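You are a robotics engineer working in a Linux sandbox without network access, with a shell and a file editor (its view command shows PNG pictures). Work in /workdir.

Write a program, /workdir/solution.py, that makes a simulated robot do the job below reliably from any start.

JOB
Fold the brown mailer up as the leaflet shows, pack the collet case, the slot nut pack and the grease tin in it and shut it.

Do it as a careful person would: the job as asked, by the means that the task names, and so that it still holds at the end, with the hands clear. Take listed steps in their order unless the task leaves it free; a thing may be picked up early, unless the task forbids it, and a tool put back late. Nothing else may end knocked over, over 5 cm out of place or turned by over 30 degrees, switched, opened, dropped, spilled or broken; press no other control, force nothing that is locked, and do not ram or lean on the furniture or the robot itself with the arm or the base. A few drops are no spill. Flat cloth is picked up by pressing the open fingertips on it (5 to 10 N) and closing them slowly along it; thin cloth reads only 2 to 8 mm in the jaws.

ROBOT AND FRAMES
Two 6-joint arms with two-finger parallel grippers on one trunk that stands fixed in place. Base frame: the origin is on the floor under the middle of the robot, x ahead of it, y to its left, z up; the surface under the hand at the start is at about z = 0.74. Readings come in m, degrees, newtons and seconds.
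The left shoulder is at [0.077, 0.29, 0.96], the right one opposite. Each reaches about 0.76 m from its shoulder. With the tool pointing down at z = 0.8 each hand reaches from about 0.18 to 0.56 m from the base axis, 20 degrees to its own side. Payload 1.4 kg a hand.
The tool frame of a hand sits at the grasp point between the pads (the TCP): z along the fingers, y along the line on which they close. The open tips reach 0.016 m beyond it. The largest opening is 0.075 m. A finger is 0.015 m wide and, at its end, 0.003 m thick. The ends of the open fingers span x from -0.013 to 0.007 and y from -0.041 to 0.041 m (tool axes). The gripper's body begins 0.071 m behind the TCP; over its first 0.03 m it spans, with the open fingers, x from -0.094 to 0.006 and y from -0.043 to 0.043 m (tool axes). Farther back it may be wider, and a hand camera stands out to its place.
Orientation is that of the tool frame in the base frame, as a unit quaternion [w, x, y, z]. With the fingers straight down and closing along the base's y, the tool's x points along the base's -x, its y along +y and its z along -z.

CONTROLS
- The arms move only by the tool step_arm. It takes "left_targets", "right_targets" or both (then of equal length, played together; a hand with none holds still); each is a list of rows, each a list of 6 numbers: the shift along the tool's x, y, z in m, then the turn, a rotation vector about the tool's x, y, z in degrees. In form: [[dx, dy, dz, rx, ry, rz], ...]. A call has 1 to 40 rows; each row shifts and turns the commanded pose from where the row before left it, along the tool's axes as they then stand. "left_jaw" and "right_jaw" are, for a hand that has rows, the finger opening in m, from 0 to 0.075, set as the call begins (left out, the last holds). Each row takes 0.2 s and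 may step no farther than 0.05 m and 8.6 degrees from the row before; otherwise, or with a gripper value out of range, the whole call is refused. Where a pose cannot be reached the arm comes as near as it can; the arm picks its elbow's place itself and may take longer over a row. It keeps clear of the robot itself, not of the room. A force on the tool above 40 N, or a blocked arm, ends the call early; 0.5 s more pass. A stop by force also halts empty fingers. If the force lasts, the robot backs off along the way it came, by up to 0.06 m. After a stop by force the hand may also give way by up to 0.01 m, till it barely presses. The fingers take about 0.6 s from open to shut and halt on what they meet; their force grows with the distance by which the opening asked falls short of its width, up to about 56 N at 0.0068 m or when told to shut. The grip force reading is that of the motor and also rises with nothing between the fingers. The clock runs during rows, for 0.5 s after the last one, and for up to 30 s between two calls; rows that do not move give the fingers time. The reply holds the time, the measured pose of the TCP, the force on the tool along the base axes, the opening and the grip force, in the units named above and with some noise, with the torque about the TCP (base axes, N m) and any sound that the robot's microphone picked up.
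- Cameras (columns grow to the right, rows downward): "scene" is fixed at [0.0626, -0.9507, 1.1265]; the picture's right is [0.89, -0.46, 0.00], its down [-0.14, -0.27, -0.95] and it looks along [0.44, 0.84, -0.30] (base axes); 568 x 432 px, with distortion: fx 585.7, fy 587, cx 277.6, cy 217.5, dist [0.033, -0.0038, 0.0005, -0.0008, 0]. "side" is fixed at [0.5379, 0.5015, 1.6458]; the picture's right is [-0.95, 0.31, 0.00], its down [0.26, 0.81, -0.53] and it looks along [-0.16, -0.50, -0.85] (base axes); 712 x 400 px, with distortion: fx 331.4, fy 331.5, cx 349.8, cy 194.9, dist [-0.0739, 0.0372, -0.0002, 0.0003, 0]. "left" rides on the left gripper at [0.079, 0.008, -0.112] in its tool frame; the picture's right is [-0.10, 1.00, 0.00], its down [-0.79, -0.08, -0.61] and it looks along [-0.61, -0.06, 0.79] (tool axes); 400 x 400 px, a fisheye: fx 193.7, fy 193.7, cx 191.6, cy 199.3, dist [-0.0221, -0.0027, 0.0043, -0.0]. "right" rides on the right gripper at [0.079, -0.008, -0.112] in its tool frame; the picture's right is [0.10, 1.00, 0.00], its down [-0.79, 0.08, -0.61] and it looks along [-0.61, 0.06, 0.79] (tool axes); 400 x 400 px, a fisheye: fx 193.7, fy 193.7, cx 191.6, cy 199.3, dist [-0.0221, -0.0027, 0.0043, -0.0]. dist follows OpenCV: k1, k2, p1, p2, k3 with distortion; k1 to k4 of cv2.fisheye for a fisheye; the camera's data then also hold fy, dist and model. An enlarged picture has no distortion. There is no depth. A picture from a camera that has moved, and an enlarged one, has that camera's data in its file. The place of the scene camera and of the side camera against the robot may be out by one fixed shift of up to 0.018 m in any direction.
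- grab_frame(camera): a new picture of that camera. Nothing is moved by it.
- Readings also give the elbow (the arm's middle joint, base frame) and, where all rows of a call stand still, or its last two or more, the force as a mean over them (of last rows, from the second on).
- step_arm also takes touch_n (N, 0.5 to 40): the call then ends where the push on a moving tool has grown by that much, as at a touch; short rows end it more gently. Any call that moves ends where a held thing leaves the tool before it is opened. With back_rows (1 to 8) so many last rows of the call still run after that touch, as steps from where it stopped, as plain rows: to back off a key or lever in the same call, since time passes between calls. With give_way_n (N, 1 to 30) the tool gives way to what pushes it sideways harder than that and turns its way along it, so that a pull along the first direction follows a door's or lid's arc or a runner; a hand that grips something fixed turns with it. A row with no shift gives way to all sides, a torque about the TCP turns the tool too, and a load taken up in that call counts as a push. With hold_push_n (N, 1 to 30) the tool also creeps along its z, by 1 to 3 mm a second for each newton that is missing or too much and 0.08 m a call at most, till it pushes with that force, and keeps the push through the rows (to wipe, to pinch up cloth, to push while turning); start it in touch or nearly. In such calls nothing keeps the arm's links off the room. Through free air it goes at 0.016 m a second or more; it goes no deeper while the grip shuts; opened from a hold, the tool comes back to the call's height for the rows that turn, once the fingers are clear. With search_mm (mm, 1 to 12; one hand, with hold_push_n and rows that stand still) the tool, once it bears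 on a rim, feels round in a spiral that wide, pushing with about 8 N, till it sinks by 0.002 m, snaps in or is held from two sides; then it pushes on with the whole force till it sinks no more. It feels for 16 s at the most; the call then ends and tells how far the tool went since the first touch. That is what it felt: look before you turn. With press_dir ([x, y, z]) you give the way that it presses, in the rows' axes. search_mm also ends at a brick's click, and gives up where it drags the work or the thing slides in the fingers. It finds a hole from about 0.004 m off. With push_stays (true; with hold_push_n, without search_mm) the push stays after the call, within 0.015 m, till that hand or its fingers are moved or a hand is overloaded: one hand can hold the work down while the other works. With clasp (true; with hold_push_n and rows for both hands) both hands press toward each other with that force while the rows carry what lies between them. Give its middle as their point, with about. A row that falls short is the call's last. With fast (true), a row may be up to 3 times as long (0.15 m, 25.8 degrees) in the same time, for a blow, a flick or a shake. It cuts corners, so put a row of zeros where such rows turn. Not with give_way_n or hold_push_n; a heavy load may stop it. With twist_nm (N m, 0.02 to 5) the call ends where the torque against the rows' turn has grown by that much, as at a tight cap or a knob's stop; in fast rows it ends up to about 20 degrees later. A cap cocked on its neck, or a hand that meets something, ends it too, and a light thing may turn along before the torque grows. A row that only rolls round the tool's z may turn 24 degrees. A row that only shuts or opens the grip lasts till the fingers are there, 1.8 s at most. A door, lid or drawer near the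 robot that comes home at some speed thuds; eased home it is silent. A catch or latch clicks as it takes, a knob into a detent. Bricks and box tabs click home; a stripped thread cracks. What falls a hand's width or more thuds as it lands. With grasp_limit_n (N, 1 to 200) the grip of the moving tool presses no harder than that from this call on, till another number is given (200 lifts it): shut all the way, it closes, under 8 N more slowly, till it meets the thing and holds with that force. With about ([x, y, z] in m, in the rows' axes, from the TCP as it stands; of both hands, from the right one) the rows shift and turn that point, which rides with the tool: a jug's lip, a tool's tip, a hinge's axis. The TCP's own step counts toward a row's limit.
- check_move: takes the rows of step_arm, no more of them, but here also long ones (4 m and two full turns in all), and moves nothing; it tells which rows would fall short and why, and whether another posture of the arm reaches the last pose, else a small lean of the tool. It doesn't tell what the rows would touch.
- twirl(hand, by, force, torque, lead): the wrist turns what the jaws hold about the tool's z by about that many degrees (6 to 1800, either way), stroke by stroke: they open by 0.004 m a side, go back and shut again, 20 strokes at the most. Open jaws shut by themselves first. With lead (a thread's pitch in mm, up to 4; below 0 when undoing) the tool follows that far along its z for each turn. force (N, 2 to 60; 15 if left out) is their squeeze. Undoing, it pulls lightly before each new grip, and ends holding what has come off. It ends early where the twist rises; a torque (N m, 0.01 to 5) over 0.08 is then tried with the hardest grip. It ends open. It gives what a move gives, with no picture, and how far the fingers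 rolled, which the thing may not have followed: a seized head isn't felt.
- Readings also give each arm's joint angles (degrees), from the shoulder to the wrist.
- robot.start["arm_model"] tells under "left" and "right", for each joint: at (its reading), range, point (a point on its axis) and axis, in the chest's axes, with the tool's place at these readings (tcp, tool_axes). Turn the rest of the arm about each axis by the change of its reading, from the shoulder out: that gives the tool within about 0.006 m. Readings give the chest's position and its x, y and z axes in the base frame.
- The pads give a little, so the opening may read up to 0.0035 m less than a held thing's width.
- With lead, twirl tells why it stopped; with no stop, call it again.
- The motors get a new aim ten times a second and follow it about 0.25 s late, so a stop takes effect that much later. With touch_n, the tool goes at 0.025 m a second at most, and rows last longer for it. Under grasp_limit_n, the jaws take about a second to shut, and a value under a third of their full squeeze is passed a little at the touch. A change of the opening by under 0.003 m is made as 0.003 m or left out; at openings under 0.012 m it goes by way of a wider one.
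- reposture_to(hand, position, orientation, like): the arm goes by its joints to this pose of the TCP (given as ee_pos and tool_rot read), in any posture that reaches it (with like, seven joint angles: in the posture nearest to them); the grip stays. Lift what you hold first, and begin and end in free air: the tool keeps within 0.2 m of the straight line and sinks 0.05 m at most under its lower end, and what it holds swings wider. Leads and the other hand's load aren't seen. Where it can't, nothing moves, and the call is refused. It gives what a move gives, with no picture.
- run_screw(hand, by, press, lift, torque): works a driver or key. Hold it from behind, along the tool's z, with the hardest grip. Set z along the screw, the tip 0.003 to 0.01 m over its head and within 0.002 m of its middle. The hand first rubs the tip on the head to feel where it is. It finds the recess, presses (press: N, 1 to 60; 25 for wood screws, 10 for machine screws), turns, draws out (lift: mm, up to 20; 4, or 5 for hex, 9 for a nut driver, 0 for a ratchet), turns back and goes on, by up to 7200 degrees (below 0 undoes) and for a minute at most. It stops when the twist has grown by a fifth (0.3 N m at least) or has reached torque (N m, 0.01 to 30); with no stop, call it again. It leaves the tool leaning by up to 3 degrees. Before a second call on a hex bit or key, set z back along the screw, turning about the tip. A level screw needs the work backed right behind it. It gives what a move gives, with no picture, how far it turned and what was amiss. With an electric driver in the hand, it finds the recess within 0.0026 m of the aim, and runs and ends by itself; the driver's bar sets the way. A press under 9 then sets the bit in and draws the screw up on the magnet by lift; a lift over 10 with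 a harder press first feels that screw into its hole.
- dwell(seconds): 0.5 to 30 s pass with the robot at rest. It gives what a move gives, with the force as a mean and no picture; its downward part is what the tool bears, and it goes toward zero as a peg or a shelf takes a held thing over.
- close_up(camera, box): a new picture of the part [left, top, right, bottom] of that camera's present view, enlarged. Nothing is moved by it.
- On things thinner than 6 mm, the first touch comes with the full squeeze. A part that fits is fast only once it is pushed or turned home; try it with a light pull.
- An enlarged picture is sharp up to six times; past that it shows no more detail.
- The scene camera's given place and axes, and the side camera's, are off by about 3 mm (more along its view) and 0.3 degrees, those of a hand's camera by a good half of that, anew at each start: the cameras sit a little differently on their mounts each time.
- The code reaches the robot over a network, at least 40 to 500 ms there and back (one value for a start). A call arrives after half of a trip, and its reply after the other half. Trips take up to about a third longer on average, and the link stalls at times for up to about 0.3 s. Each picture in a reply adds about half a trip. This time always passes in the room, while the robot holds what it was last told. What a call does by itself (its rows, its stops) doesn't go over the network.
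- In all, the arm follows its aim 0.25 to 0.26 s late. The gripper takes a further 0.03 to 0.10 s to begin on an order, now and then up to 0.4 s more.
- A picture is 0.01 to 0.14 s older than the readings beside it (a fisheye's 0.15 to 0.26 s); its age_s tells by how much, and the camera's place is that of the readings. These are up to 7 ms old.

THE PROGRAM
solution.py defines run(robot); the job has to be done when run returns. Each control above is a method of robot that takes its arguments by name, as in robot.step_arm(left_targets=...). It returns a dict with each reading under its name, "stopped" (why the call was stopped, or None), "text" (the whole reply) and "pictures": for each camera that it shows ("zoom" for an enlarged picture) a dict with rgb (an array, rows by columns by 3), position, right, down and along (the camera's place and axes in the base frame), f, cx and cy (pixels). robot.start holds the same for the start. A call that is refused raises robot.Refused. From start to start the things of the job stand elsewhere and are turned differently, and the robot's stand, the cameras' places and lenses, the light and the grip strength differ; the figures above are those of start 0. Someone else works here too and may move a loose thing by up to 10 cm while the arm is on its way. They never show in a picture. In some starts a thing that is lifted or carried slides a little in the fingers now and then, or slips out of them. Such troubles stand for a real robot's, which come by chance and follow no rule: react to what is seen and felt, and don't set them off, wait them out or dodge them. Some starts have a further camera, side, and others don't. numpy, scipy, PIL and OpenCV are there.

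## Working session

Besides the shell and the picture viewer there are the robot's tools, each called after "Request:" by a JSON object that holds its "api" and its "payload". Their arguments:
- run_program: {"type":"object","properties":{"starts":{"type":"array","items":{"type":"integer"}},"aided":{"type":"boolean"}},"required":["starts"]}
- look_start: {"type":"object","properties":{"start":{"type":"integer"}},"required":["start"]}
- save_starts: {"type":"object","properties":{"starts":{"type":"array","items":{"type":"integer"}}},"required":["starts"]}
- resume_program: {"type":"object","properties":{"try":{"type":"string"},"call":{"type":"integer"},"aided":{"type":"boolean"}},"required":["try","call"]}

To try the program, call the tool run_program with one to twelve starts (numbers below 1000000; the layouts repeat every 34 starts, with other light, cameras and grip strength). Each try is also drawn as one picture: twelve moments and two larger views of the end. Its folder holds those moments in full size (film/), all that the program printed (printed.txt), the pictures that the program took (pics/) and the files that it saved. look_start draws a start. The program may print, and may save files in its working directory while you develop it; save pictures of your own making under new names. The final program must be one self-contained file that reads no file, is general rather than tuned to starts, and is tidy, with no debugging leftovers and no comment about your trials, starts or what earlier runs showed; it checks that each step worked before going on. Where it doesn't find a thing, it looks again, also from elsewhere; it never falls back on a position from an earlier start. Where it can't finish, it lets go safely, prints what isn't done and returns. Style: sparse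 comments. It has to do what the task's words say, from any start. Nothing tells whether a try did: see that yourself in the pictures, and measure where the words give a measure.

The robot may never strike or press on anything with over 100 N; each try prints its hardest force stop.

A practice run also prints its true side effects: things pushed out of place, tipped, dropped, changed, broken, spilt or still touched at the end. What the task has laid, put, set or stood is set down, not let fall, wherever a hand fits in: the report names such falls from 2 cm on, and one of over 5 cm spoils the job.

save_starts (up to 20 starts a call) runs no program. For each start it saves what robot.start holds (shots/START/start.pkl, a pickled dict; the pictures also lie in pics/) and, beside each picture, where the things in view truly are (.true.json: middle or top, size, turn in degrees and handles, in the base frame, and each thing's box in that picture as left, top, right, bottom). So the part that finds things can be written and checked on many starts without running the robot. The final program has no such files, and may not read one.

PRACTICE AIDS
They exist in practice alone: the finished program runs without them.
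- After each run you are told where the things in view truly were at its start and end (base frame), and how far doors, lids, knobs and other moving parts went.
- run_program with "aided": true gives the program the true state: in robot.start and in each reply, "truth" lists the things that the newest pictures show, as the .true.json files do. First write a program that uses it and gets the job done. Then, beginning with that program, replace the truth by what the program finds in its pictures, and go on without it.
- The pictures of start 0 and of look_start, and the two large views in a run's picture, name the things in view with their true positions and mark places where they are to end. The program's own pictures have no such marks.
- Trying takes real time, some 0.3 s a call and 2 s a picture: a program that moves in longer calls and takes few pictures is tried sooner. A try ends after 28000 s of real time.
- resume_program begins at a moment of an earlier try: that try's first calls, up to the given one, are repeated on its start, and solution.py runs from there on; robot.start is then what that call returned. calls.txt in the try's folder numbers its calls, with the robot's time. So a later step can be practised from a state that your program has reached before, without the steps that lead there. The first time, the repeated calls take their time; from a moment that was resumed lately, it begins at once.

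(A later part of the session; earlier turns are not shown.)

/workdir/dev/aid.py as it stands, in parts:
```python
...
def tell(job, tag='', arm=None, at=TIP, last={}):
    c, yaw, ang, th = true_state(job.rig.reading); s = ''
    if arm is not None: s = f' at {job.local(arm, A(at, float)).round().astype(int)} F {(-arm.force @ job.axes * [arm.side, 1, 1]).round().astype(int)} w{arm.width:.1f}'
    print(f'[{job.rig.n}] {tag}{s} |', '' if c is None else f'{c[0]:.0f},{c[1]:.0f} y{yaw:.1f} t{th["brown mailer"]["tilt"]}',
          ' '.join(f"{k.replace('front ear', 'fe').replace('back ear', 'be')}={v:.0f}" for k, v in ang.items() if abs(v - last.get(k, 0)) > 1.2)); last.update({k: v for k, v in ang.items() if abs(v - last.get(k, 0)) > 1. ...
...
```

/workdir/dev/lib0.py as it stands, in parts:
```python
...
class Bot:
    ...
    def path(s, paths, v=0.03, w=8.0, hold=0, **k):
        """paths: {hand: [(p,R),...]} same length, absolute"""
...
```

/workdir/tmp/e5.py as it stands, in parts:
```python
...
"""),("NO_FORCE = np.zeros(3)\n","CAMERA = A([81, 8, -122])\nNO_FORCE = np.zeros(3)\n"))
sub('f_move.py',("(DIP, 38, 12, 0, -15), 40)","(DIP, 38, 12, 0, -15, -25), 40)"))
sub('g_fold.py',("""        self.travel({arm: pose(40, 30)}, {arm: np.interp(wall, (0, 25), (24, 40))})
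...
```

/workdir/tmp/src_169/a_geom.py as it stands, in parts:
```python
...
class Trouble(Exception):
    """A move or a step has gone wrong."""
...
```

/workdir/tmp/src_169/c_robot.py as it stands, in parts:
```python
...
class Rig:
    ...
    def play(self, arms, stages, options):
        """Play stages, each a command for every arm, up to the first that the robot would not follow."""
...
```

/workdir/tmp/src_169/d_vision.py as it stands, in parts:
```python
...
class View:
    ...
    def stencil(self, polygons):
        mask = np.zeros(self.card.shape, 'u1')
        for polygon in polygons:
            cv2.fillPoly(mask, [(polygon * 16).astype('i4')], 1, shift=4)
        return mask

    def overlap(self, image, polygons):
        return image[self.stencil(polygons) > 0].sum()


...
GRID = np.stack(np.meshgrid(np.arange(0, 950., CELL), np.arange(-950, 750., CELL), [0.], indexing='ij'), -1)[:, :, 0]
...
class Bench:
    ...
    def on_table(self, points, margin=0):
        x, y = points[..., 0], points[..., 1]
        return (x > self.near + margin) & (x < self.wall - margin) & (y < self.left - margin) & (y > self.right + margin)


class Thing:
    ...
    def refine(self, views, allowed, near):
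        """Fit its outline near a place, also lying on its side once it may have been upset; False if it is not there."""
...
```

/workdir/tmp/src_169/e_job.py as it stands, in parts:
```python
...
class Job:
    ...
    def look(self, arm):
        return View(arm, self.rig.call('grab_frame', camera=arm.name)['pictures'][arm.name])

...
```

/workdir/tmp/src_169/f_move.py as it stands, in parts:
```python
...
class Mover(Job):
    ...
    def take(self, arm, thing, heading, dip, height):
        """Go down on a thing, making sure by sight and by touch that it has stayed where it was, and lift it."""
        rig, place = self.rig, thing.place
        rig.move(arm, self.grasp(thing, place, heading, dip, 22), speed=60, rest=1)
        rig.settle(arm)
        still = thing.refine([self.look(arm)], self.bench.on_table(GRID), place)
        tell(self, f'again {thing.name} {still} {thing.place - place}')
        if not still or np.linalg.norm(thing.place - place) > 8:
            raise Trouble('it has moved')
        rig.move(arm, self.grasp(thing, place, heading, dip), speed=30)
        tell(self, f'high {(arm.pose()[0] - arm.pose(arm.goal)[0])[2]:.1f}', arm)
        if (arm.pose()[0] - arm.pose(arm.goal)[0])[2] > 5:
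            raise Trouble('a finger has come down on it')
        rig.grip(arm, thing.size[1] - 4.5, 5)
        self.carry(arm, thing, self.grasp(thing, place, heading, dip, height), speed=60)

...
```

```bash
cd /workdir; cat src/d_vision.py
```

```text
# ---------------------------------------------------------------- seeing
def climb(score, x, steps, halvings=4):
    """Pattern search for the highest score."""
    x = A(x, float)
    best = score(x)
    for moves in np.diag(A(steps, float))[np.flatnonzero(steps)] * .5 ** np.arange(halvings)[:, None, None]:
        for _ in range(8):
            before = best
            for move in (*moves, *-moves):
                value = score(x + move)
                if value > best:
                    x, best = x + move, value
            if best == before:
                break
    return x, best


def trace(outline, spacing):
    """Points along a closed outline, each with its outward normal."""
    points = []
    for a, b in zip(A(outline, float), np.roll(outline, -1, 0)):
        n = 1 + int(np.linalg.norm(b - a) / spacing)
        points += [(*(a + (b - a) * k / n), *unit((b - a)[::-1] * (1, -1)), k > 0) for k in range(n)]
    return A(points)


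class View:
    """A hand camera's picture: its true pose, and its pixels sorted by colour."""

    def __init__(self, arm, picture):
        self.arm, self.q, self.way, self.lens = arm, arm.q, arm.way, picture
        self.eye, self.axes = self.pose(arm.fix)
        rgb = picture['rgb'].astype('f4')
        self.warmth = rgb[..., 0] - rgb[..., 1]
        r, g, b = np.log(cv2.GaussianBlur(rgb, (0, 0), .7) + 8).transpose(2, 0, 1)
        # The green mat sets the white balance. In a camera's first picture it is the greenest large area.
        shades, greenness = np.dstack([r - g + .52, b - g + .23, g]), 2 * g - r - b
        if arm.balance is None:
            arm.balance = np.median(shades[greenness > np.percentile(greenness, 96) - .12], 0)
        mat = (abs(shades - arm.balance) < (.16, .2, .9)).all(2)
        balance = np.median(shades[mat], 0) if mat.sum() > 2000 else arm.balance
        red, blue, light = (shades - balance - (.52, .23, 0)).transpose(2, 0, 1)
        self.mat = (red < -.33) & (blue < -.05) & (light > -1.1)
        self.green = (red < -.13) & (blue < -.07) & (light > -1.1)
        glare = (rgb.max(2) > 245) & (rgb.min(2) > 180)
        self.card = (red > .05) & (red < .42) & (blue < -.13) & (light > -.9) & ~glare
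        self.colours = {'red': (red > .5) & (light > -1.3), 'blue': (blue > .13) & (red < -.1) & (light > -1.7) & ~glare,
                        'white': (abs(red) < .13) & (abs(blue + .03) < .12) & (light > .22) | glare}
        self.mailer = self.card.astype('f4') - self.green

    def pose(self, fix):
        p, R = true_pose(self.arm.side, self.q, self.way, fix)
        return p + R @ (self.arm.mount[0] + fix[12:15]), R @ rot(fix[15:]) @ self.arm.mount[1]

    def pixels(self, points, nudge=np.zeros(6)):
        """Columns and rows at which world points appear, with the camera shifted and turned by `nudge`."""
        p = (points - self.eye - nudge[:3]) @ (rot(nudge[3:]) @ self.axes)
        r = np.hypot(p[..., 0], p[..., 1]) + 1e-9
        t, k = np.minimum(np.arctan2(r, p[..., 2]), 1.3), self.lens['dist']
        scale = t * np.polyval([*k[::-1], 1], t * t) / r
        return p[..., :2] * scale[..., None] * (self.lens['f'], self.lens['fy']) + (self.lens['cx'], self.lens['cy'])

    def sample(self, image, pixels):
        return map_coordinates(image.astype('f4'), (pixels[..., 1], pixels[..., 0]), order=1)

    def stencil(self, polygons):
        mask = np.zeros(self.card.shape, 'u1')
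        for polygon in polygons:
            cv2.fillPoly(mask, [(polygon * 16).astype('i4')], 1, shift=4)
        return mask

    def overlap(self, image, polygons):
        return image[self.stencil(polygons) > 0].sum()


RIMS = [trace(PANELS[name][3], 7) for name in NAMES]
OWNER = np.repeat(np.arange(len(NAMES)), [len(rim) for rim in RIMS])
CUTS = np.cumsum([len(rim) for rim in RIMS])[:-1]
RIM = np.vstack(RIMS)
# Corners, the thumb notch and the tabs give no clean edge.
NOTCH = (abs(RIM[:, 0]) < 14) & (RIM[:, 1] < -100)
TABS = (abs(RIM[:, 0]) > 203) & (abs(abs(RIM[:, 1]) - 27.5) < 14)
CLEAN = (RIM[:, 4] > 0) & ~NOTCH & ~TABS
FACES = A([np.c_[RIM[:, :2] - RIM[:, 2:4] * inset, np.full(len(RIM), z)] for inset, z in ((0, HALF), (0, -HALF), (3, 0))])


def rims(state):
    """Points round every panel (both faces, and a little inside) for x, y, yaw and the crease angles."""
    turns, shifts = map(A, zip(*panel_frames(dict(zip(CREASES, state[3:]))).values()))
    return (np.einsum('nij,knj->kni', turns[OWNER], FACES) + shifts[OWNER]) @ Rz(state[2]).T + (*state[:2], 0)


def panels(pixels):
    return np.split(pixels[0], CUTS) + np.split(pixels[1], CUTS)


def find_edges(view, pixels, reach):
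    """Rim points on the silhouette, their normals, and how far out along these the card meets green."""
    along = np.roll(pixels[0], -1, 0) - pixels[0]
    normal = along[:, ::-1] * (1, -1) / (np.linalg.norm(along, axis=1)[:, None] + 1e-9)
    depth = (pixels * normal).sum(2)
    normal *= np.where(depth[0] + depth[1] > 2 * depth[2], 1, -1)[:, None]
    face = (pixels[:2] * normal).sum(2).argmax(0)
    point = pixels[face, np.arange(len(face))]
    stencil = view.stencil(panels(pixels))
    index = np.flatnonzero(CLEAN & (view.sample(stencil, point + 2.5 * normal) + view.sample(stencil, point + 5 * normal) < .1))
    offsets = np.arange(-reach - 2.5, reach + 2.6, .5)
    line = point[index, None] + normal[index, None] * offsets[:, None]
    warmth, card, green = (view.sample(image, line) for image in (view.warmth, view.card, view.green))
    drop = (warmth[:, 3:-7] - warmth[:, 7:-3]) * (card[:, :-10] > .5) * (green[:, 10:] > .5)
    row, at = np.arange(len(index)), drop[:, 1:-1].argmax(1) + 1
    before, peak, after = (drop[row, at + k] for k in (-1, 0, 1))
    found = peak > 7
    offset = offsets[5 + at] + .25 * np.clip((before - after) / np.minimum(before - 2 * peak + after, -1e-6), -1, 1)
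    return (face[index[found]], index[found]), normal[index[found]], offset[found]


def fit_edges(views, draw, x, prior, spread, reaches=(8, 5, 3, 2, 2)):
    """Bend the parameters x, of which draw() gives the rim pixels in each view, to the edges seen."""
    x, free = A(x, float), np.flatnonzero(spread)
    stiff = 1 / A(spread, float)[free] ** 2
    for reach in reaches:
        pixels, moved = draw(x), [draw(x + step) for step in np.eye(len(x))[free] * .1]
        slopes, offsets = [], []
        for k, view in enumerate(views):
            pick, normal, offset = find_edges(view, pixels[k], reach)
            slopes.append(A([((m[k][pick] - pixels[k][pick]) * normal).sum(1) / .1 for m in moved]).T)
            offsets.append(offset)
        J, offset, step = np.vstack(slopes), np.concatenate(offsets), np.zeros(len(free))
        for _ in range(8):
            weight = (4 / reach) ** 2 / (1 + ((offset - J @ step) / (reach / 5)) ** 2)
            information = (J.T * weight) @ J + np.diag(stiff)
            step = np.linalg.solve(information, (J.T * weight) @ offset + stiff * (prior - x)[free])
        x[free] += step
    return x, information, int((abs(offset - J @ step) < .7).sum())


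def misfit(views, pixels):
    """Share of the drawn mailer that shows green."""
    drawn = [cv2.erode(view.stencil(panels(p)), np.ones((4, 4))) > 0 for view, p in zip(views, pixels)]
    green, card = (sum(image[mask].sum() for image, mask in zip(images, drawn))
                   for images in ([v.green for v in views], [v.card for v in views]))
    return green / (green + card + 1)


def agreement(views, state):
    """Card-coloured less green pixels within the mailer as drawn."""
    points = rims(state)
    return sum(view.overlap(view.mailer, panels(view.pixels(points))) for view in views)


def fit_mailer(views, guess, spread, before):
    """The mailer's state that best explains the views, and the share of it that they contradict."""
    def draw(state):
        points = rims(state)
        return [view.pixels(points) for view in views]

    def score(state):
        return agreement(views, state) - 8 * (((state - guess) / np.maximum(spread, 1)) ** 2).sum()

    steps = np.where(spread >= 4, spread, 0)
    state = climb(score, guess, steps * (np.arange(len(guess)) < 3), 2)[0]
    # A crease that was worked may have stayed as it was, or lie anywhere short of its aim.
    guess = guess.copy()
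    for k in 3 + np.flatnonzero((np.maximum(guess, before) > 25)[3:] & (steps >= 8)[3:]):
        angles, scores = (*np.linspace(guess[k], 0, 5), before[k]), []
        for angle in angles:
            guess[k] = state[k] = angle
            scores.append(score(state) - 100 * bool(scores))
        guess[k] = state[k] = angles[np.argmax(scores)]
    state = fit_edges(views, draw, climb(score, state, steps, 3)[0], guess, spread)[0]
    return state, misfit(views, draw(state))


def fit_camera(view, points):
    """Shift and turn that bring a view into line with the flat mailer, and their information matrix."""
    def draw(nudge):
        return [view.pixels(points, nudge)]

    nudge = climb(lambda x: view.overlap(view.mailer, panels(draw(x)[0])), np.zeros(6), (0, 0, 12, 3, 3, 3), 3)[0]
    nudge, information, count = fit_edges([view], draw, nudge, np.zeros(6), (25, 25, 25, 6, 6, 6), (14, 10, 6, 4, 3, 2, 2))
    return nudge, information, count > 50 and misfit([view], draw(nudge)) < .04


def calibrate(views, state):
    """Find each arm's offsets, and the flat mailer's place, from views of it; returns the views that agree."""
    points, sights, arms = rims(state), [], list(dict.fromkeys(view.arm for view in views))
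    for view in views:
        nudge, information, good = fit_camera(view, points)
        if good:
            scatter = np.linalg.inv(information) + np.diag([.5] * 3 + [.08] * 3) ** 2
            sights.append((view, view.eye + nudge[:3], rot(nudge[3:]) @ view.axes, np.linalg.inv(np.linalg.cholesky(scatter))))
    spread = np.r_[[60, 60, 15], np.tile([1.5] * 5 + [3, 4, 4, 8] + [1] * 3 + [2] * 3 + [.25] * 3, len(arms))]
    middle = A([*state[:2], 0])

    def errors(x):
        fixes, turn, out = dict(zip(arms, x[3:].reshape(-1, 18))), Rz(x[2]), []
        for view, eye, axes, weight in sights:
            p, R = view.pose(fixes[view.arm])
            error = weight @ np.r_[turn.T @ (p - middle - (*x[:2], 0)) + middle - eye, rotvec(turn.T @ R @ axes.T)]
            out.append(error / (1 + error @ error / 30) ** .25)
        return np.concatenate([*out, x / spread])

    fit = least_squares(errors, np.r_[np.zeros(3), np.concatenate([arm.fix for arm in arms])], x_scale=spread, max_nfev=20)
    for arm, fix in zip(arms, fit.x[3:].reshape(-1, 18)):
        arm.fix = fix
    for view in views:
        view.eye, view.axes = view.pose(view.arm.fix)
    state[:3] += fit.x[:3]
    return [sight[0] for sight, error in zip(sights, fit.fun[:6 * len(sights)].reshape(-1, 6)) if error @ error < 40]


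CELL = 5
GRID = np.stack(np.meshgrid(np.arange(0, 950., CELL), np.arange(-950, 750., CELL), [0.], indexing='ij'), -1)[:, :, 0]


def cells(points):
    return np.rint((points - GRID[0, 0])[..., :2] / CELL).astype('i4')


def plan_view(views, images, height=0):
    """The sum of one image of each view, as seen from above at that height."""
    return sum(view.sample(image, view.pixels(GRID + UP * height)) for view, image in zip(views, images))


def find_flat_mailer(views):
    seen = np.pad(plan_view(views, [view.card * 1. - view.mat for view in views]), 55).astype('f4')
    best = -np.inf, None
    for yaw in range(0, 360, 6):
        state = np.r_[0, 0, yaw, np.zeros(len(CREASES))]
        shape = np.zeros((111, 111), 'f4')
        for outline in np.split(rims(state)[0], CUTS):
            cv2.fillPoly(shape, [(outline[:, 1::-1] / CELL + 55.5).astype('i4')], 1)
        shape -= .5 * (cv2.dilate(shape, np.ones((9, 9))) - shape)
        match = cv2.matchTemplate(seen, shape, cv2.TM_CCORR)
        if match.max() > best[0]:
            state[:2] = GRID.reshape(-1, 3)[match.argmax(), :2]
            best = match.max(), state
    return best[1]


class Bench:
    """The table's edges, the wall behind it, and the leaflet that leans back on its stand."""
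    SHEET = A([(150 * up, y, 260 * up) for up in np.linspace(0, 1, 30) for y in np.linspace(-420, 0, 42)])
    FACING = A([-.866, 0, .5])

    def __init__(self, views):
        mat = plan_view(views, [view.mat for view in views]) > .3 + .1 * len(views)
        x, y, _ = GRID[cv2.morphologyEx(mat.astype('u1'), cv2.MORPH_OPEN, np.ones((5, 5))) > 0].T
        if len(x) < 2000:
            raise Trouble('the table is not in sight')
        self.near, self.wall = np.percentile(x, (.3, 99.7))
        self.right, self.left = np.percentile(y, (.1, 99.8))
        paper = [view.colours['white'] + .4 * view.card - view.green for view in views]

        def score(place):
            sheet, normal, total = self.SHEET @ Rz(place[2]).T + (*place[:2], 0), Rz(place[2]) @ self.FACING, 0
            for view, image in zip(views, paper):
                rays = sheet - view.eye
                total += view.sample(image, view.pixels(sheet)) @ (abs(rays @ normal) / (np.linalg.norm(rays, axis=1) + 30) ** 3)
            return total

        first = max(((self.wall - depth, y, 0) for depth in (280, 220) for y in range(-450, 100, 60)), key=score)
        place = climb(score, first, (24, 24, 8))[0]
        self.corner, self.axes = A([*place[:2], 0]), Rz(place[2])

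    def off_leaflet(self, points):
        points = (points - self.corner) @ self.axes
        outside = A([points @ self.FACING, abs(points[..., 1] + 210) - 210, points[..., 2] - 265])
        return np.linalg.norm(np.maximum(outside, 0), axis=0) + np.minimum(outside.max(0), 0)

    def room(self, points):
        """Distance of each point from the leaflet, the wall, and the door frame past the table's left end."""
        depth, short = self.wall - points[..., 0], self.left + 45 - points[..., 1]
        door = np.hypot(np.maximum(depth - 120, 0), np.maximum(short, 0))
        return np.minimum.reduce([self.off_leaflet(points), depth, door])

    def on_table(self, points, margin=0):
        x, y = points[..., 0], points[..., 1]
        return (x > self.near + margin) & (x < self.wall - margin) & (y < self.left - margin) & (y > self.right + margin)


class Thing:
    """One of the things to pack: its looks, where it lies, and its berth in the mailer."""

    def __init__(self, name, colour, size, berth, tilt):
        self.name, self.colour, self.berth, self.tilt = name, colour, berth, tilt
        self.place, self.yaw, self.upset = None, 0., False
        self.set_size(size)

    def set_size(self, size):
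        self.size, self.round = A(size, float), size[0] == size[1]
        self.radius = size[0] / 2 if self.round else np.hypot(*size[:2]) / 2
        outline = [(cos(a), sin(a)) for a in range(0, 360, 20)] if self.round else [(1, 1), (-1, 1), (-1, -1), (1, -1)]
        self.corners = A([(x / 2, y / 2, z) for z in (1, .66 * self.round) for x, y in outline]) * self.size

    def name_sides(self, by_ends):
        """The jaws close across its second size: make that its width, or its length to take it by its ends."""
        if (self.size[1] > self.size[0]) != by_ends:
            self.set_size(self.size[[1, 0, 2]])
            self.yaw += 90

    def points(self):
        top = self.corners[:len(self.corners) // 2]
        rim = np.linspace(top, np.roll(top, 1, 0), 1 if self.round else 6).reshape(-1, 3)
        return rim * (1, 1, .7) @ Rz(self.yaw).T + self.place

    def outline(self, view, x, y, yaw, scale=1.):
        return cv2.convexHull(view.pixels(self.corners * (scale, scale, 1) @ Rz(yaw).T + (x, y, 0)).astype('f4'))[:, 0]

    def search(self, views, allowed):
        """Roughly where its colour shows as a patch of its own size, if anywhere."""
        def share(image, width):
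            return cv2.blur(image, (width // CELL, width // CELL))

        def seen(images):
            return plan_view(views, images, self.size[2])

        bright = seen([view.green | view.card | np.any(list(view.colours.values()), 0) for view in views]) + .3
        own, blue = (seen([view.colours[colour] for view in views]) / bright for colour in (self.colour, 'blue'))
        score = share(own, 45) - share(own, 105) - (self.colour != 'blue') * 3 * share(blue, 55)
        score[~allowed] = 0
        return GRID.reshape(-1, 3)[score.argmax()] if score.max() > .07 else None

    def refine(self, views, allowed, near):
        """Fit its outline near a place, also lying on its side once it may have been upset; False if it is not there."""
        if near is None:
            return False
        images = [np.any(list(view.colours.values()), 0) + 1. * view.colours[self.colour] - 2 * (view.mat | view.card)
                  for view in views]

        def score(x):
            return sum(view.overlap(image, [self.outline(view, *x)]) for view, image in zip(views, images))

        fits, rolled = [], [2, 1, 0] if self.size[1] > self.size[0] else [0, 2, 1]
        for size in (self.size, self.size[rolled])[:1 + self.upset]:
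            self.set_size(size)
            for turn in (0,) if self.round else (0, 45, 90, 135):
                x, merit = climb(score, (*near[:2], self.yaw + turn), (8, 8, 0 if self.round else 16), 5)
                fits.append((merit * (1 if size[2] == min(size) else .9), x, size))
        _, x, size = max(fits, key=lambda fit: fit[0])
        self.set_size(size)
        own, around = (sum(v.overlap(v.colours[self.colour], [self.outline(v, *x, scale)]) for v in views) for scale in (1, 1.7))
        other = sum(v.overlap(v.mat | v.card, [self.outline(v, *x)]) for v in views)
        if own < 20 or own < 1.5 * other or around > 1.7 * own or not allowed[tuple(cells(A([*x[:2], 0])))]:
            return False
        self.place, self.yaw = A([*x[:2], 0]), x[2]
        return True
```

```bash
cd /workdir; sed -n 1,50p runs/171_*455*/log.txt | cut -c1-260; ls runs/171_*455*/pics | head -60; sed -n 90,140p runs/171_*455*/calls.txt | cut -c1-150
```

```text
[61] good [1, 1, 1, 1, 1, 1, 1, 1, 1, 1, 1, 1, 1, 1, 1, 1, 1, 1, 1, 1, 1] | 420,181 y-179.1 t0 
[61] seen [ 410.9  192.9 -176.9] err [-9.1 11.9  2.2] 
stations [385.  35. -90.] [386.   30.5 -90. ] [392.   33.6 -90. ]
== saved s at call 61 t=82
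[66] collet [ 336.5 -194. ] err [7.5 9. ] 2
[75] again collet case True [ 1. -1.  0.] | 420,181 y-179.3 t0 
[77] high -3.1 at [-110  387    6] F [ 0  0 -1] w64.0 | 420,181 y-179.3 t0 
[90] collet [ 256.5 -245. ] err [9.5 6. ] 4
[95] slot n [ 565.5 -111. ] err [ 4.5 19. ] -87
[104] again slot nut pack True [ 17. -19.   0.] | 420,181 y-179.3 t0 
picking up the slot nut pack: it has moved
[109] slot n [ 567.5 -113. ] err [ 6.5 17. ] -87
[120] slot n [ 566.5 -112. ] err [ 5.5 18. ] -87
[129] again slot nut pack True [ 15. -16.   0.] | 420,181 y-179.3 t0 
picking up the slot nut pack: it has moved
[134] slot n [ 566.5 -112. ] err [ 5.5 18. ] -87
[145] slot n [ 565. -112.] err [ 4. 18.] -88
[152] again slot nut pack True [ 17. -17.   0.] | 420,181 y-179.3 t0 
picking up the slot nut pack: it has moved
[157] slot n [ 567.  -112.5] err [ 6.  17.5] -89
[168] slot n [ 566.  -112.5] err [ 5.  17.5] -89
[177] again slot nut pack True [ 16. -18.   0.] | 420,181 y-179.3 t0 
picking up the slot nut pack: it has moved
[182] slot n [ 566.  -111.5] err [ 5.  18.5] -88
[193] slot n [ 565.5 -112.5] err [ 4.5 17.5] -89
[196] again slot nut pack True [ 16. -16.   0.] | 420,181 y-179.3 t0 
picking up the slot nut pack: it has moved
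[201] slot n [ 566.5 -112.5] err [ 5.5 17.5] -88
[212] slot n [ 566.5 -112.5] err [ 5.5 17.5] -86
[221] again slot nut pack True [ 16. -20.   0.] | 420,181 y-179.3 t0 
picking up the slot nut pack: it has moved
[226] slot n [ 566.5 -112.5] err [ 5.5 17.5] -87
[237] slot n [ 566.5 -112.5] err [ 5.5 17.5] -89
[246] again slot nut pack True [0. 2. 0.] | 420,181 y-179.3 t0 
[248] high 0.2 at [129 305  11] F [ 0  0 -1] w74.6 | 420,181 y-179.3 t0 
  [255] text: right hand would fall short: row 5, 6 (row 5: the arm would meet the robot's body; short by 0.004 m and 1.0 degrees; no clear posture reaches the last pose from here; it does with the tool turned by [
[261] slot n [ 355.5 -327.5] err [14.5 10.5] 90
[265] seen [ 411.1  192.8 -176.9] err [-8.9 11.8  2.2] 
bringing the mailer into place: a finger slips off the edge
[291] seen [ 404.3  191.6 -179.5] err [-7.7 11.6  2.2] 
[319] drag [[50, -107], [104, 197]] [3, 3] [ 404.3  191.6 -179.5] -> [ 382.8   98.7 -122. ] | 389,86 y-125.1 t0 
[323] seen [ 385.    97.  -122.9] err [-4.  11.   2.4] 
[343] drag [[-204, 0], [204, 0]] [3, 3] [ 385.    97.  -122.9] -> [385.  35. -90.] | 388,25 y-92.9 t0 
[347] seen [386.   36.1 -90.5] err [-2.  11.1  2.4] 
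== saved a at call 347 t=369
[353] hold -30 15 14 at [-35  15  -1] F [  3   1 -18] w0.0 | 388,25 y-93.0 t0 
[361] prised 25 r48/50 at [-133  -78   20] F [3 0 0] w75.0 | 388,25 y-92.9 t0 feL=25
[363] prised 40 r48/50 at [-127  -78   31] F [3 2 0] w75.0 | 388,25 y-92.8 t0 feL=39
[365] let go | 388,25 y-92.8 t0 feL=16
[377] shut at [-108  -80   15] F [2 0 0] w2.2 | 388,25 y-92.8 t0 feL=36
000_left.json
000_left.png
000_right.json
000_right.png
000_scene.json
000_scene.png
000_side.json
000_side.png
006_left.json
006_left.png
009_left.json
009_left.png
013_left.json
013_left.png
016_left.json
016_left.png
020_left.json
020_left.png
024_left.json
024_left.png
027_left.json
027_left.png
031_left.json
031_left.png
037_right.json
037_right.png
041_right.json
041_right.png
044_right.json
044_right.png
048_right.json
048_right.png
051_right.json
051_right.png
055_right.json
055_right.png
058_right.json
058_right.png
062_right.json
062_right.png
066_right.json
066_right.png
072_left.json
072_left.png
073_right.json
073_right.png
080_right.json
080_right.png
090_right.json
090_right.png
1060_left.json
1060_left.png
1061_right.json
1061_right.png
107_right.json
107_right.png
113_right.json
113_right.png
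123_right.json
123_right.png
90 120.4 s grab_frame
91 120.8 s check_move
92 122.0 s step_arm
93 122.3 s check_move
94 127.3 s step_arm
95 127.6 s grab_frame
96 128.0 s check_move
97 129.8 s step_arm
98 130.1 s check_move
99 131.3 s step_arm
100 131.5 s check_move
101 132.7 s step_arm
102 133.0 s check_move
103 134.1 s step_arm
104 134.4 s grab_frame
105 134.8 s check_move
106 136.4 s step_arm
107 136.7 s check_move
108 139.5 s step_arm
109 139.8 s grab_frame
110 140.2 s check_move
111 141.4 s step_arm
112 142.4 s reposture_to
113 142.6 s check_move
114 143.8 s step_arm
115 144.0 s check_move
116 145.8 s step_arm
117 146.7 s reposture_to
118 147.0 s check_move
119 148.4 s step_arm
120 148.7 s grab_frame
121 149.2 s check_move
122 151.0 s step_arm
123 151.3 s check_move
124 152.5 s step_arm
125 152.8 s check_move
126 154.0 s step_arm
127 154.3 s check_move
128 155.5 s step_arm
129 155.7 s grab_frame
130 156.2 s check_move
131 157.8 s step_arm
132 158.0 s check_move
133 161.0 s step_arm
134 161.3 s grab_frame
135 161.8 s check_move
136 162.9 s step_arm
137 163.9 s reposture_to
138 164.2 s check_move
139 165.3 s step_arm
140 165.6 s check_move
```

```bash
cd /workdir; ls runs/171_*455*/pics/*.png | xargs -n1 basename | sort -n | sed -n 18,50p | tr '\n' ' '; grep -n grab_frame runs/171_*455*/calls.txt | sed -n 14,45p | cut -d: -f2 | cut -d' ' -f1 | tr '\n' ' '; cat dev/mont.py
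```

```text
055_right.png 058_right.png 062_right.png 066_right.png 072_left.png 073_right.png 080_right.png 090_right.png 107_right.png 113_right.png 123_right.png 129_right.png 141_right.png 151_right.png 157_right.png 169_right.png 176_right.png 182_right.png 193_right.png 203_right.png 209_right.png 220_right.png 224_right.png 229_right.png 241_right.png 250_right.png 256_right.png 267_right.png 277_right.png 293_right.png 297_left.png 298_right.png 324_left.png 46 49 52 55 60 61 66 75 90 95 104 109 120 129 134 145 152 157 168 177 182 193 196 201 212 221 226 237 246 261 264 265 import sys,glob
from PIL import Image, ImageDraw
# mont.py cols width files...
cols=int(sys.argv[1]); w=int(sys.argv[2]); fs=sys.argv[3:]
ims=[Image.open(f).convert('RGB') for f in fs]
ims=[i.resize((w,int(i.height*w/i.width)),Image.LANCZOS) for i in ims]
rows=[ims[i:i+cols] for i in range(0,len(ims),cols)]
W=Image.new('RGB',(cols*w,sum(max(i.height for i in r) for r in rows))); y=0; k=0
for r in rows:
    for j,i in enumerate(r):
        ImageDraw.Draw(i).text((3,3),fs[k].split('/')[-1][:-4],fill=(255,255,0)); k+=1; W.paste(i,(j*w,y))
    y+=max(i.height for i in r)
W.save('/workdir/tmp/a.png'); print(W.size)
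```

```bash
cd /workdir; P=$(echo runs/171_*455*)/pics; python3 dev/mont.py 3 400 $P/113_right.png $P/123_right.png $P/151_right.png $P/267_right.png $P/277_right.png $P/250_right.png
```

```text
(1200, 800)
```

View /workdir/tmp/a.png

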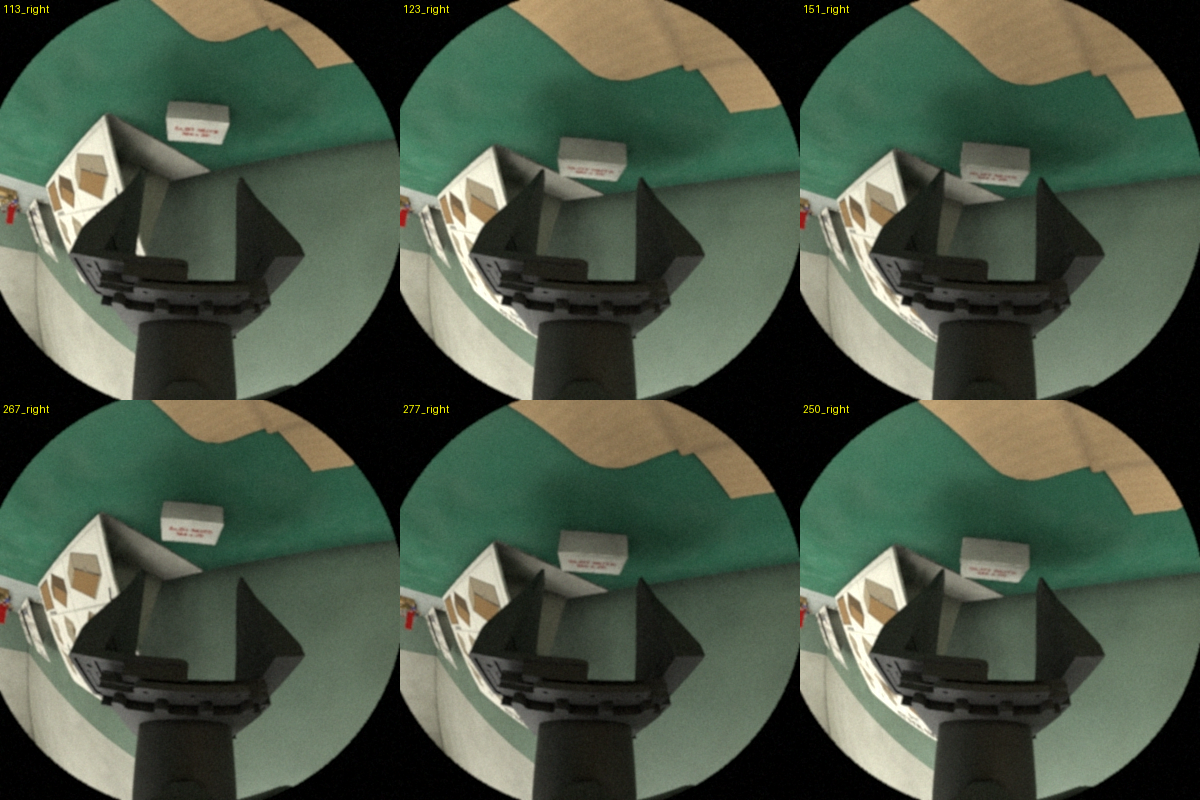

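```bash
cd /workdir; cat dev/x7.py dev/b.sh dev/ed.py; sed -n 1,200p dev/aid.py | grep -n "def play" -A45; grep -h "again " runs/17[01]_*/log.txt | sed 's/.*again //; s/|.*//' | awk '{print}' | sort | uniq -c | sort -k1,1nr | head -100 | cut -c1-70 | paste - - - | column -t -s$'\t' | cut -c1-200
```

```text
def run(robot):
    global _print
    p = _print; _print = lambda *a, **k: p(*a, **k) if 'file' in k else None
    play(robot, 'pz', '166_start422', 'w')
#!/bin/bash
cd /workdir; cat src/*.py dev/aid.py "$@" > solution.py; python3 -m py_compile solution.py && echo ok
def sub(p,*pairs):
    p='/workdir/src/'+p if '/' not in p else p; s=open(p).read()
    for a,b in pairs:
        assert a in s,(p,a); s=s.replace(a,b)
    open(p,'w').write(s)
def cut(p,a,b,new):
    p='/workdir/src/'+p if '/' not in p else p; s=open(p).read(); i=s.index(a); j=s.index(b,i) if b else len(s); open(p,'w').write(s[:i]+new+s[j:])
115:def play(robot, stages='safbewpz', run=None, tag=None, fresh=True):
116-    import traceback
117-    job = begin(robot, run, tag)
118-    try:
119-        if run and fresh:
120-            for a in job.arms: a.reset(); a.adrift = True
121-            job.inspect()
122-        for k in stages:
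123-            getattr(job, STAGES[k])()
124-            if k == 's': compare(job); job.choose_stations(); print('stations', *(s.goal for s in job.stations))
125-            save(job, k)
126-        if 'z' in stages: job.back_off(); job.withdraw()
127-    except Exception as e:
128-        print('FAILED', repr(e), [(f.name, f.lineno) for f in traceback.extract_tb(e.__traceback__)][1:]); tell(job)
129-    except SystemExit: print('too many stops')
130-    sys.stdout.flush(); open('log.txt', 'w').write(''.join(LOG)); _print(''.join(LOG[-3:])[-400:])
131-    return job
132-import sys, builtins, io
133-LOG = []; _print = builtins.print
134-def print(*a, **k):
135-    b = io.StringIO(); _print(*a, **k, file=b); LOG.append(b.getvalue()); open('log.txt', 'a').write(b.getvalue())
136-def follow(job, base={}):
137-    c, yaw, ang, th = true_state(job.rig.reading); now = A([c[0], c[1], yaw]); base.setdefault('d', job.state[:3] - now)
138-    job.locate(np.r_[now + base['d'], job.state[3:]])
139-def fine(job, arm, tag):
140-    ang = true_state(job.rig.reading)[2]; e = END[arm.side]; o, t, i = (ang.get(k + e, np.nan) for k in SIDE)
141-    u = -93.2 - 53.1 * cos(o) - 6.8 * cos(o + t) - 54.4 * cos(o + t + i); z = 1.5 + 53.1 * sin(o) + 6.8 * sin(o + t) + 54.4 * sin(o + t + i)
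142-    print(f'[{job.rig.n}] {tag} at {job.local(arm).round().astype(int)} Fz{-arm.force[2]:.0f} w{arm.width:.1f} g{job.rig.reading[arm.name + "_gripper_force"]} | {o} {t} {i} tab {u:.2f} {z:.2f} f{ang.get("front", 0):.0f} b{ang.get("back", 0):.0f}')
143-def verbose(lo=0, hi=9999, pics=True):
144-    c0 = Rig.call
145-    def c(self, control, **k):
146-        r = c0(self, control, **k)
147-        if control not in ('grab_frame', 'close_up', 'check_move') and lo <= self.n <= hi:
148-            print(self.n, control[:4], [len(v) for v in k.values() if isinstance(v, list)], *(f'{a.name[0]} F{a.force.round().astype(int)} p{a.point().round().astype(int)} q{a.q.round().astype(int)}' for a in self.arms if a.name + '_targets' in k or r['stopped']))
149-        if pics and control == 'step_arm' and (r['stopped'] or 'leant' in r['text']):
150-            ims = []
151-            for cam in ('scene', 'side'):
152-                with suppress(Exception): ims.append(cv2.resize(self.robot.grab_frame(camera=cam)['pictures'][cam]['rgb'], (640, 440)))
153-            cv2.imwrite(f'stop{self.n}.png', np.hstack(ims)[..., ::-1])
154-            if lo <= self.n <= hi: raise SystemExit
155-        return r
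156-    Rig.call = cbash: column: command not found
```

```bash
cd /workdir; python3 - <<'E'
import sys; sys.path.insert(0,'dev'); from ed import *
sub('d_vision.py',("""    def search(self, views, allowed):
""","""    def bare(self, view):
        \"\"\"Share of its outline, as last found, in which a view shows the table or the mailer.\"\"\"
        outline = [self.outline(view, *self.place[:2], self.yaw)]
        return view.overlap(view.mat | view.card, outline) / (view.stencil(outline).sum() + 1)

    def search(self, views, allowed):
"""))
sub('f_move.py',("""        still = thing.refine([self.look(arm)], self.bench.on_table(GRID), place)
        tell(self, f'again {thing.name} {still} {thing.place - place}')
        if not still or np.linalg.norm(thing.place - place) > 8:
            raise Trouble('it has moved')
""","""        view = self.look(arm)
        tell(self, f'again {thing.name} {thing.bare(view):.2f}')
        if thing.bare(view) > .12:
            if not thing.refine([view], self.bench.on_table(GRID), place) or np.linalg.norm(thing.place - place) > 8:
                raise Trouble('it has moved')
"""))
E
cat > dev/x7.py <<'E'
def run(robot):
    global _print
    p = _print; _print = lambda *a, **k: p(*a, **k) if 'file' in k else None
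    play(robot, 'a', '171_start455', 's')
E
ls -d runs/171_*455*; dev/b.sh dev/x7.py; grep -h "again " runs/17[01]_*/log.txt | sed 's/.*again //; s/|.*//' | awk '{print $1,$(NF-4),$(NF-3),$(NF-2),$(NF-1)}' | tr -d '[]' | head -120 | paste - - - - - -
```

```text
runs/171_start455
ok
grease True  0. -1.	collet case True 0. 0.	collet  1.5 -0.5 0.	collet True 0.5 0. 0.	slot True -0.5 0.5 0.	grease  1.5 -0.5 0.
collet True 0.5 0. 0.	slot pack True 0. 2.	grease True 0.5 0.5 0.	collet case True 1. 0.	collet True  3. 50.	collet True 0. 0.5 0.
slot pack True 0. 1.	grease tin True 0. 0.	slot pack True 1. 0.	collet True 0. 0.5 0.	grease tin True 1. 0.	collet  0. -0.5 0.
slot pack True 1. 0.	grease True -2. 0.5 0.	slot True 0.5 0. 0.	grease  0.5 -0.5 0.	collet True  0. -1.	slot pack True 0. 0.
grease tin True -2. 1.	slot True 0. 0.5 0.	collet True  0. -1.	collet  1.5 -0.5 0.	slot True  1. -1.	grease True -2. -0.5 0.
grease  0. -0.5 0.	slot True 1. 0.5 0.	collet True -0.5 0. 0.	collet True  0. -1.	slot True 1. 0.5 0.	grease True 0.5 0. 0.
collet True 0.5 0. 0.	grease  0. -0.5 0.	collet  1. -0.5 0.	slot pack True -1. 0.	grease tin True 0. 0.	collet True  0. -1.
slot  0. -0.5 0.	grease True  1. -1.	slot pack True 0. 0.	collet True 0.5 0. 0.	collet  2. -0.5 0.	slot True 3. 0.5 0.
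grease True -2. 0.5 0.	grease tin True -1. 0.	collet  0.5 -1. 0.	collet case True 1. 0.	slot  0.5 -1. 0.	grease True 0.5 1. 0.
grease True 1.5 0. 0.	collet case True 1. 1.	collet case True 0. 0.	collet  0.5 -0.5 0.	collet  0.5 -1. 0.	collet True 1. 1.5 0.
slot  0.5 -2. 0.	grease True 0. 0.5 0.	collet  0. -0.5 0.	collet True -0.5 -1. 0.	slot  0.5 -1. 0.	slot  1. -0.5 0.
grease True 0.5 1. 0.	slot pack True 1. 0.	collet True  0. -1.	collet True -1.5 -0.5 0.	slot True 1.5 2. 0.	grease  0. -0.5 0.
grease True  0. -2.	collet True  0. -1.	slot True -0.5 -1. 0.	grease True 1.5 0. 0.	slot pack True 0. 0.	collet case True 0. 1.
grease True -0.5 1. 0.	collet  0.5 -1. 0.	slot True -0.5 0. 0.	grease True 2.5 1. 0.	collet case True 0. 0.	grease True 1. 0.5 0.
collet True -0.5 0. 0.	slot True 0.5 0.5 0.	grease True 0. 0.5 0.	collet True  1. -1.	slot True  17. -19.	slot True  15. -16.
slot True  17. -17.	slot True  16. -18.	slot True  16. -16.	slot True  16. -20.	slot pack True 0. 2.	collet True 1.5 0. 0.
slot True -0.5 0. 0.	grease  0. -0.5 0.	slot True -0.5 0.5 0.	grease tin True 0. 1.	collet True 0.5 0.5 0.	collet case True 0. 0.
slot  21.5 -62. 0.	slot pack True 1. 0.	grease  0. -0.5 0.	collet  1.5 -1. 0.	collet case True 0. 0.	slot True -0.5 0.5 0.
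slot True 0.5 0.5 0.	grease tin True 1. 0.	slot pack True -1. 1.	collet  1. -0.5 0.	grease True 0.5 1. 0.	collet case True 0. 0.
slot True 1. 1.5 0.	grease True -0.5 -0.5 0.	slot pack True 1. 0.	slot pack True -1. 0.	collet case True 0. 0.	collet True 0.5 0. 0.
```

Request:
{"api": "resume_program", "payload": {"try": "171_start455", "call": 61, "aided": true}}

```text
start 455: the program ran to its end; ended at 287 s after 190 calls; force stops 0; side effects: none; picture: runs/172_start455/film.png
truly, at the start (base frame, m): brown mailer middle [0.42, 0.181, 0.741], turned -179.0 degrees; collet case middle [0.329, -0.203, 0.75], turned 24.0 degrees; brown mailer inside top [0.42, 0.177, 0.743], turned -179.0 degrees; slot nut pack middle [0.561, -0.13, 0.751], turned 49.0 degrees; grease tin middle [0.273, 0.359, 0.749], turned -20.0 degrees; brown mailer right lid wing middle [0.321, 0.019, 0.741], turned to 0.0 degrees (shut 90.0, open 0.0); brown mailer right front ear middle [0.306, 0.259, 0.741], turned to -0.0 degrees (shut 90.0, open 0.0); brown mailer right back ear middle [0.308, 0.1, 0.741], turned to 0.0 degrees (shut 90.0, open 0.0); brown mailer right outer wall middle [0.3, 0.18, 0.741], turned to -0.0 degrees (shut 90.0, open 0.0); brown mailer right wall top middle [0.27, 0.179, 0.741], turned to 0.0 degrees (shut 90.0, open 0.0); brown mailer front wall middle [0.419, 0.262, 0.741], turned to 0.0 degrees (shut 90.0, open 0.0); brown mailer right inner wall middle [0.241, 0.179, 0.741], turned to 0.0 degrees (shut 90.0, open 0.0); brown mailer tuck flap middle [0.424, -0.053, 0.741], turned to -0.0 degrees (shut 90.0, open 0.0); brown mailer lid middle [0.423, 0.022, 0.741], turned to -0.0 degrees (shut 90.0, open 0.0); brown mailer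 back wall middle [0.421, 0.101, 0.741], turned to -0.0 degrees (shut 90.0, open 0.0); brown mailer left front ear middle [0.532, 0.262, 0.741], turned to -0.0 degrees (shut 90.0, open 0.0)
truly, at the end (base frame, m): brown mailer middle [0.388, 0.021, 0.742], turned -95.0 degrees; collet case middle [0.246, -0.25, 0.75], turned 68.0 degrees; brown mailer inside top [0.392, 0.021, 0.743], turned -95.0 degrees; slot nut pack middle [0.344, -0.336, 0.751], turned 89.0 degrees; grease tin middle [0.273, 0.359, 0.749], turned -20.0 degrees; brown mailer left inner wall middle [0.404, 0.2, 0.742], turned to 0.0 degrees (shut 90.0, open 0.0); brown mailer right inner wall middle [0.373, -0.157, 0.742], turned to 0.0 degrees (shut 90.0, open 0.0); brown mailer left wall top middle [0.401, 0.17, 0.742], turned to 0.1 degrees (shut 90.0, open 0.0); brown mailer right back ear middle [0.457, -0.099, 0.742], turned to 0.7 degrees (shut 90.0, open 0.0); brown mailer right wall top middle [0.375, -0.128, 0.742], turned to 0.0 degrees (shut 90.0, open 0.0); brown mailer left back ear middle [0.477, 0.127, 0.742], turned to 0.3 degrees (shut 90.0, open 0.0); brown mailer left outer wall middle [0.398, 0.141, 0.742], turned to 0.3 degrees (shut 90.0, open 0.0); brown mailer right outer wall middle [0.378, -0.098, 0.742], turned to 0.0 degrees (shut 90.0, open 0.0); brown mailer right lid wing middle [0.54, -0.093, 0.742], turned to 0.1 degrees (shut 90.0, open 0.0); brown mailer left lid wing middle [0.557, 0.108, 0.742], turned to 0.1 degrees (shut 90.0, open 0.0); brown mailer left front ear middle [0.319, 0.141, 0.742], turned to 0.7 degrees (shut 90.0, open 0.0)
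truly, parts that move: brown mailer right lid wing turns from 90 (shut) to 0 (open) degrees: 0 at the start, 0 to 0.1 on the way, 0.1 at the end; brown mailer right front ear turns from 90 (shut) to 0 (open) degrees: -0 at the start, -0 to 0.2 on the way, 0.2 at the end; brown mailer right back ear turns from 90 (shut) to 0 (open) degrees: 0 at the start, -0.2 to 1 on the way, 0.7 at the end; brown mailer right outer wall turns from 90 (shut) to 0 (open) degrees: -0 at the start, -0.1 to 0.1 on the way, 0 at the end; brown mailer right wall top turns from 90 (shut) to 0 (open) degrees: 0 at the start, 0 to 0 on the way, 0 at the end; brown mailer front wall turns from 90 (shut) to 0 (open) degrees: 0 at the start, -0.1 to 0 on the way, -0.1 at the end; brown mailer right inner wall turns from 90 (shut) to 0 (open) degrees: 0 at the start, 0 to 0 on the way, 0 at the end; brown mailer tuck flap turns from 90 (shut) to 0 (open) degrees: -0 at the start, -0 to -0 on the way, 0 at the end
```

```bash
cd /workdir; cut -c1-200 runs/172_start455/log.txt; grep -n "def take" -A18 src/f_move.py
```

```text
[71] seen [ 411.5  193.1 -177. ] err [-8.5 12.1  2.1] 
[76] collet [ 335. -193.] err [ 6. 10.] 2
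[85] again collet case 0.05 | 420,181 y-179.3 t0 
[87] high -3.0 at [-110  388    6] F [ 0 -1 -1] w64.0 | 420,181 y-179.3 t0 
[100] collet [ 255. -243.] err [9. 7.] 3
[105] slot n [ 566.5 -112. ] err [ 5.5 18. ] -90
[114] again slot nut pack 0.00 | 420,181 y-179.3 t0 
[116] high 1.0 at [126 302  12] F [0 0 0] w74.5 | 420,181 y-179.3 t0 
  [123] text: right hand would fall short: row 5 (row 5: the arm would meet the robot's body; short by 0.004 m and 1.0 degrees; no clear posture reaches the last pose from here; it does with the tool 
[129] slot n [ 359.5 -325.5] err [15.5 10.5] -87
[133] seen [ 411.5  193.2 -177. ] err [-8.5 12.2  2.1] 
bringing the mailer into place: a finger slips off the edge
[159] seen [ 406.1  185.8 -177.7] err [-7.9 11.8  2.3] 
bringing the mailer into place: a finger slips off the edge
[185] seen [ 424.4  176.3 -167.7] err [-7.6 11.3  2.4] 
bringing the mailer into place: a finger slips off the edge
[211] seen [ 413.8  177.  -172.3] err [-7.2 12.   2.2] 
[247] drag [[-128, -96], [128, 96]] [14, 3] [ 413.8  177.  -172.3] -> [385.  35. -90.] | 388,21 y-94.9 t0 
[251] seen [386.2  31.6 -92.6] err [-1.8 10.6  2.3] 
== saved a at call 251 t=286
108:    def take(self, arm, thing, heading, dip, height):
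109-        """Go down on a thing, making sure by sight and by touch that it has stayed where it was, and lift it."""
110-        rig, place = self.rig, thing.place
111-        rig.move(arm, self.grasp(thing, place, heading, dip, 22), speed=60, rest=1)
112-        rig.settle(arm)
113-        view = self.look(arm)
114-        tell(self, f'again {thing.name} {thing.bare(view):.2f}')
115-        if thing.bare(view) > .12:
116-            if not thing.refine([view], self.bench.on_table(GRID), place) or np.linalg.norm(thing.place - place) > 8:
117-                raise Trouble('it has moved')
118-        rig.move(arm, self.grasp(thing, place, heading, dip), speed=30)
119-        tell(self, f'high {(arm.pose()[0] - arm.pose(arm.goal)[0])[2]:.1f}', arm)
120-        if (arm.pose()[0] - arm.pose(arm.goal)[0])[2] > 5:
121-            raise Trouble('a finger has come down on it')
122-        rig.grip(arm, thing.size[1] - 4.5, 5)
123-        self.carry(arm, thing, self.grasp(thing, place, heading, dip, height), speed=60)
124-
125-    def pick_up(self, thing, dips, height, by_ends=False, least=3):
126-        """Look at a thing from close by, take it and lift it; returns arm, heading and dip, or None if no grasp is free."""
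```

```bash
cd /workdir; python3 - <<'E'
import sys; sys.path.insert(0,'dev'); from ed import *
sub('f_move.py',("""        if thing.bare(view) > .12:
            if not thing.refine([view], self.bench.on_table(GRID), place) or np.linalg.norm(thing.place - place) > 8:
                raise Trouble('it has moved')
""","""        still = thing.bare(view) < .12
        if not still and thing.refine([view], self.bench.on_table(GRID), place):
            still = np.linalg.norm(thing.place - place) < 8
        if not still:
            raise Trouble('it has moved')
"""))
E
python3 dev/strip.py; awk 'length>130' solution.py | wc -l; python3 -m pyflakes solution.py 2>&1 | head; cat src/j_main.py; cat dev/strip.py; rm -rf tmp/src_172; cp -r src tmp/src_172
```

```text
final 2040 lines
0
python3.13: No module named pyflakes


def run(robot):
    job = Closer(robot)
    steps = {'finding the mailer': job.survey,
             'bringing it into place': job.arrange,
             'raising the front wall': job.fold_front,
             'raising the back wall': job.fold_back,
             'folding the ears in': job.fold_ears,
             'rolling the side walls in': job.fold_sides,
             'packing the things': job.pack,
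             'shutting the lid': job.shut}
    try:
        for what, step in list(steps.items()):
            step()
            del steps[what]
        print('The mailer is folded, packed and shut.')
    except Exception as trouble:
        print(f'Stopped: {trouble}. Not done: {", ".join(steps)}.')
    if job.bench:
        for leave in (job.back_off, job.withdraw):
            with suppress(Trouble):
                leave()
import glob, re
s = ''.join(open(f).read() for f in sorted(glob.glob('/workdir/src/*.py')))
s = ''.join(l for l in s.splitlines(True) if not re.match(r'\s*tell\(', l))
assert 'tell(' not in s
open('/workdir/solution.py', 'w').write(s); compile(s, 'solution.py', 'exec'); print('final', s.count('\n'), 'lines')
```

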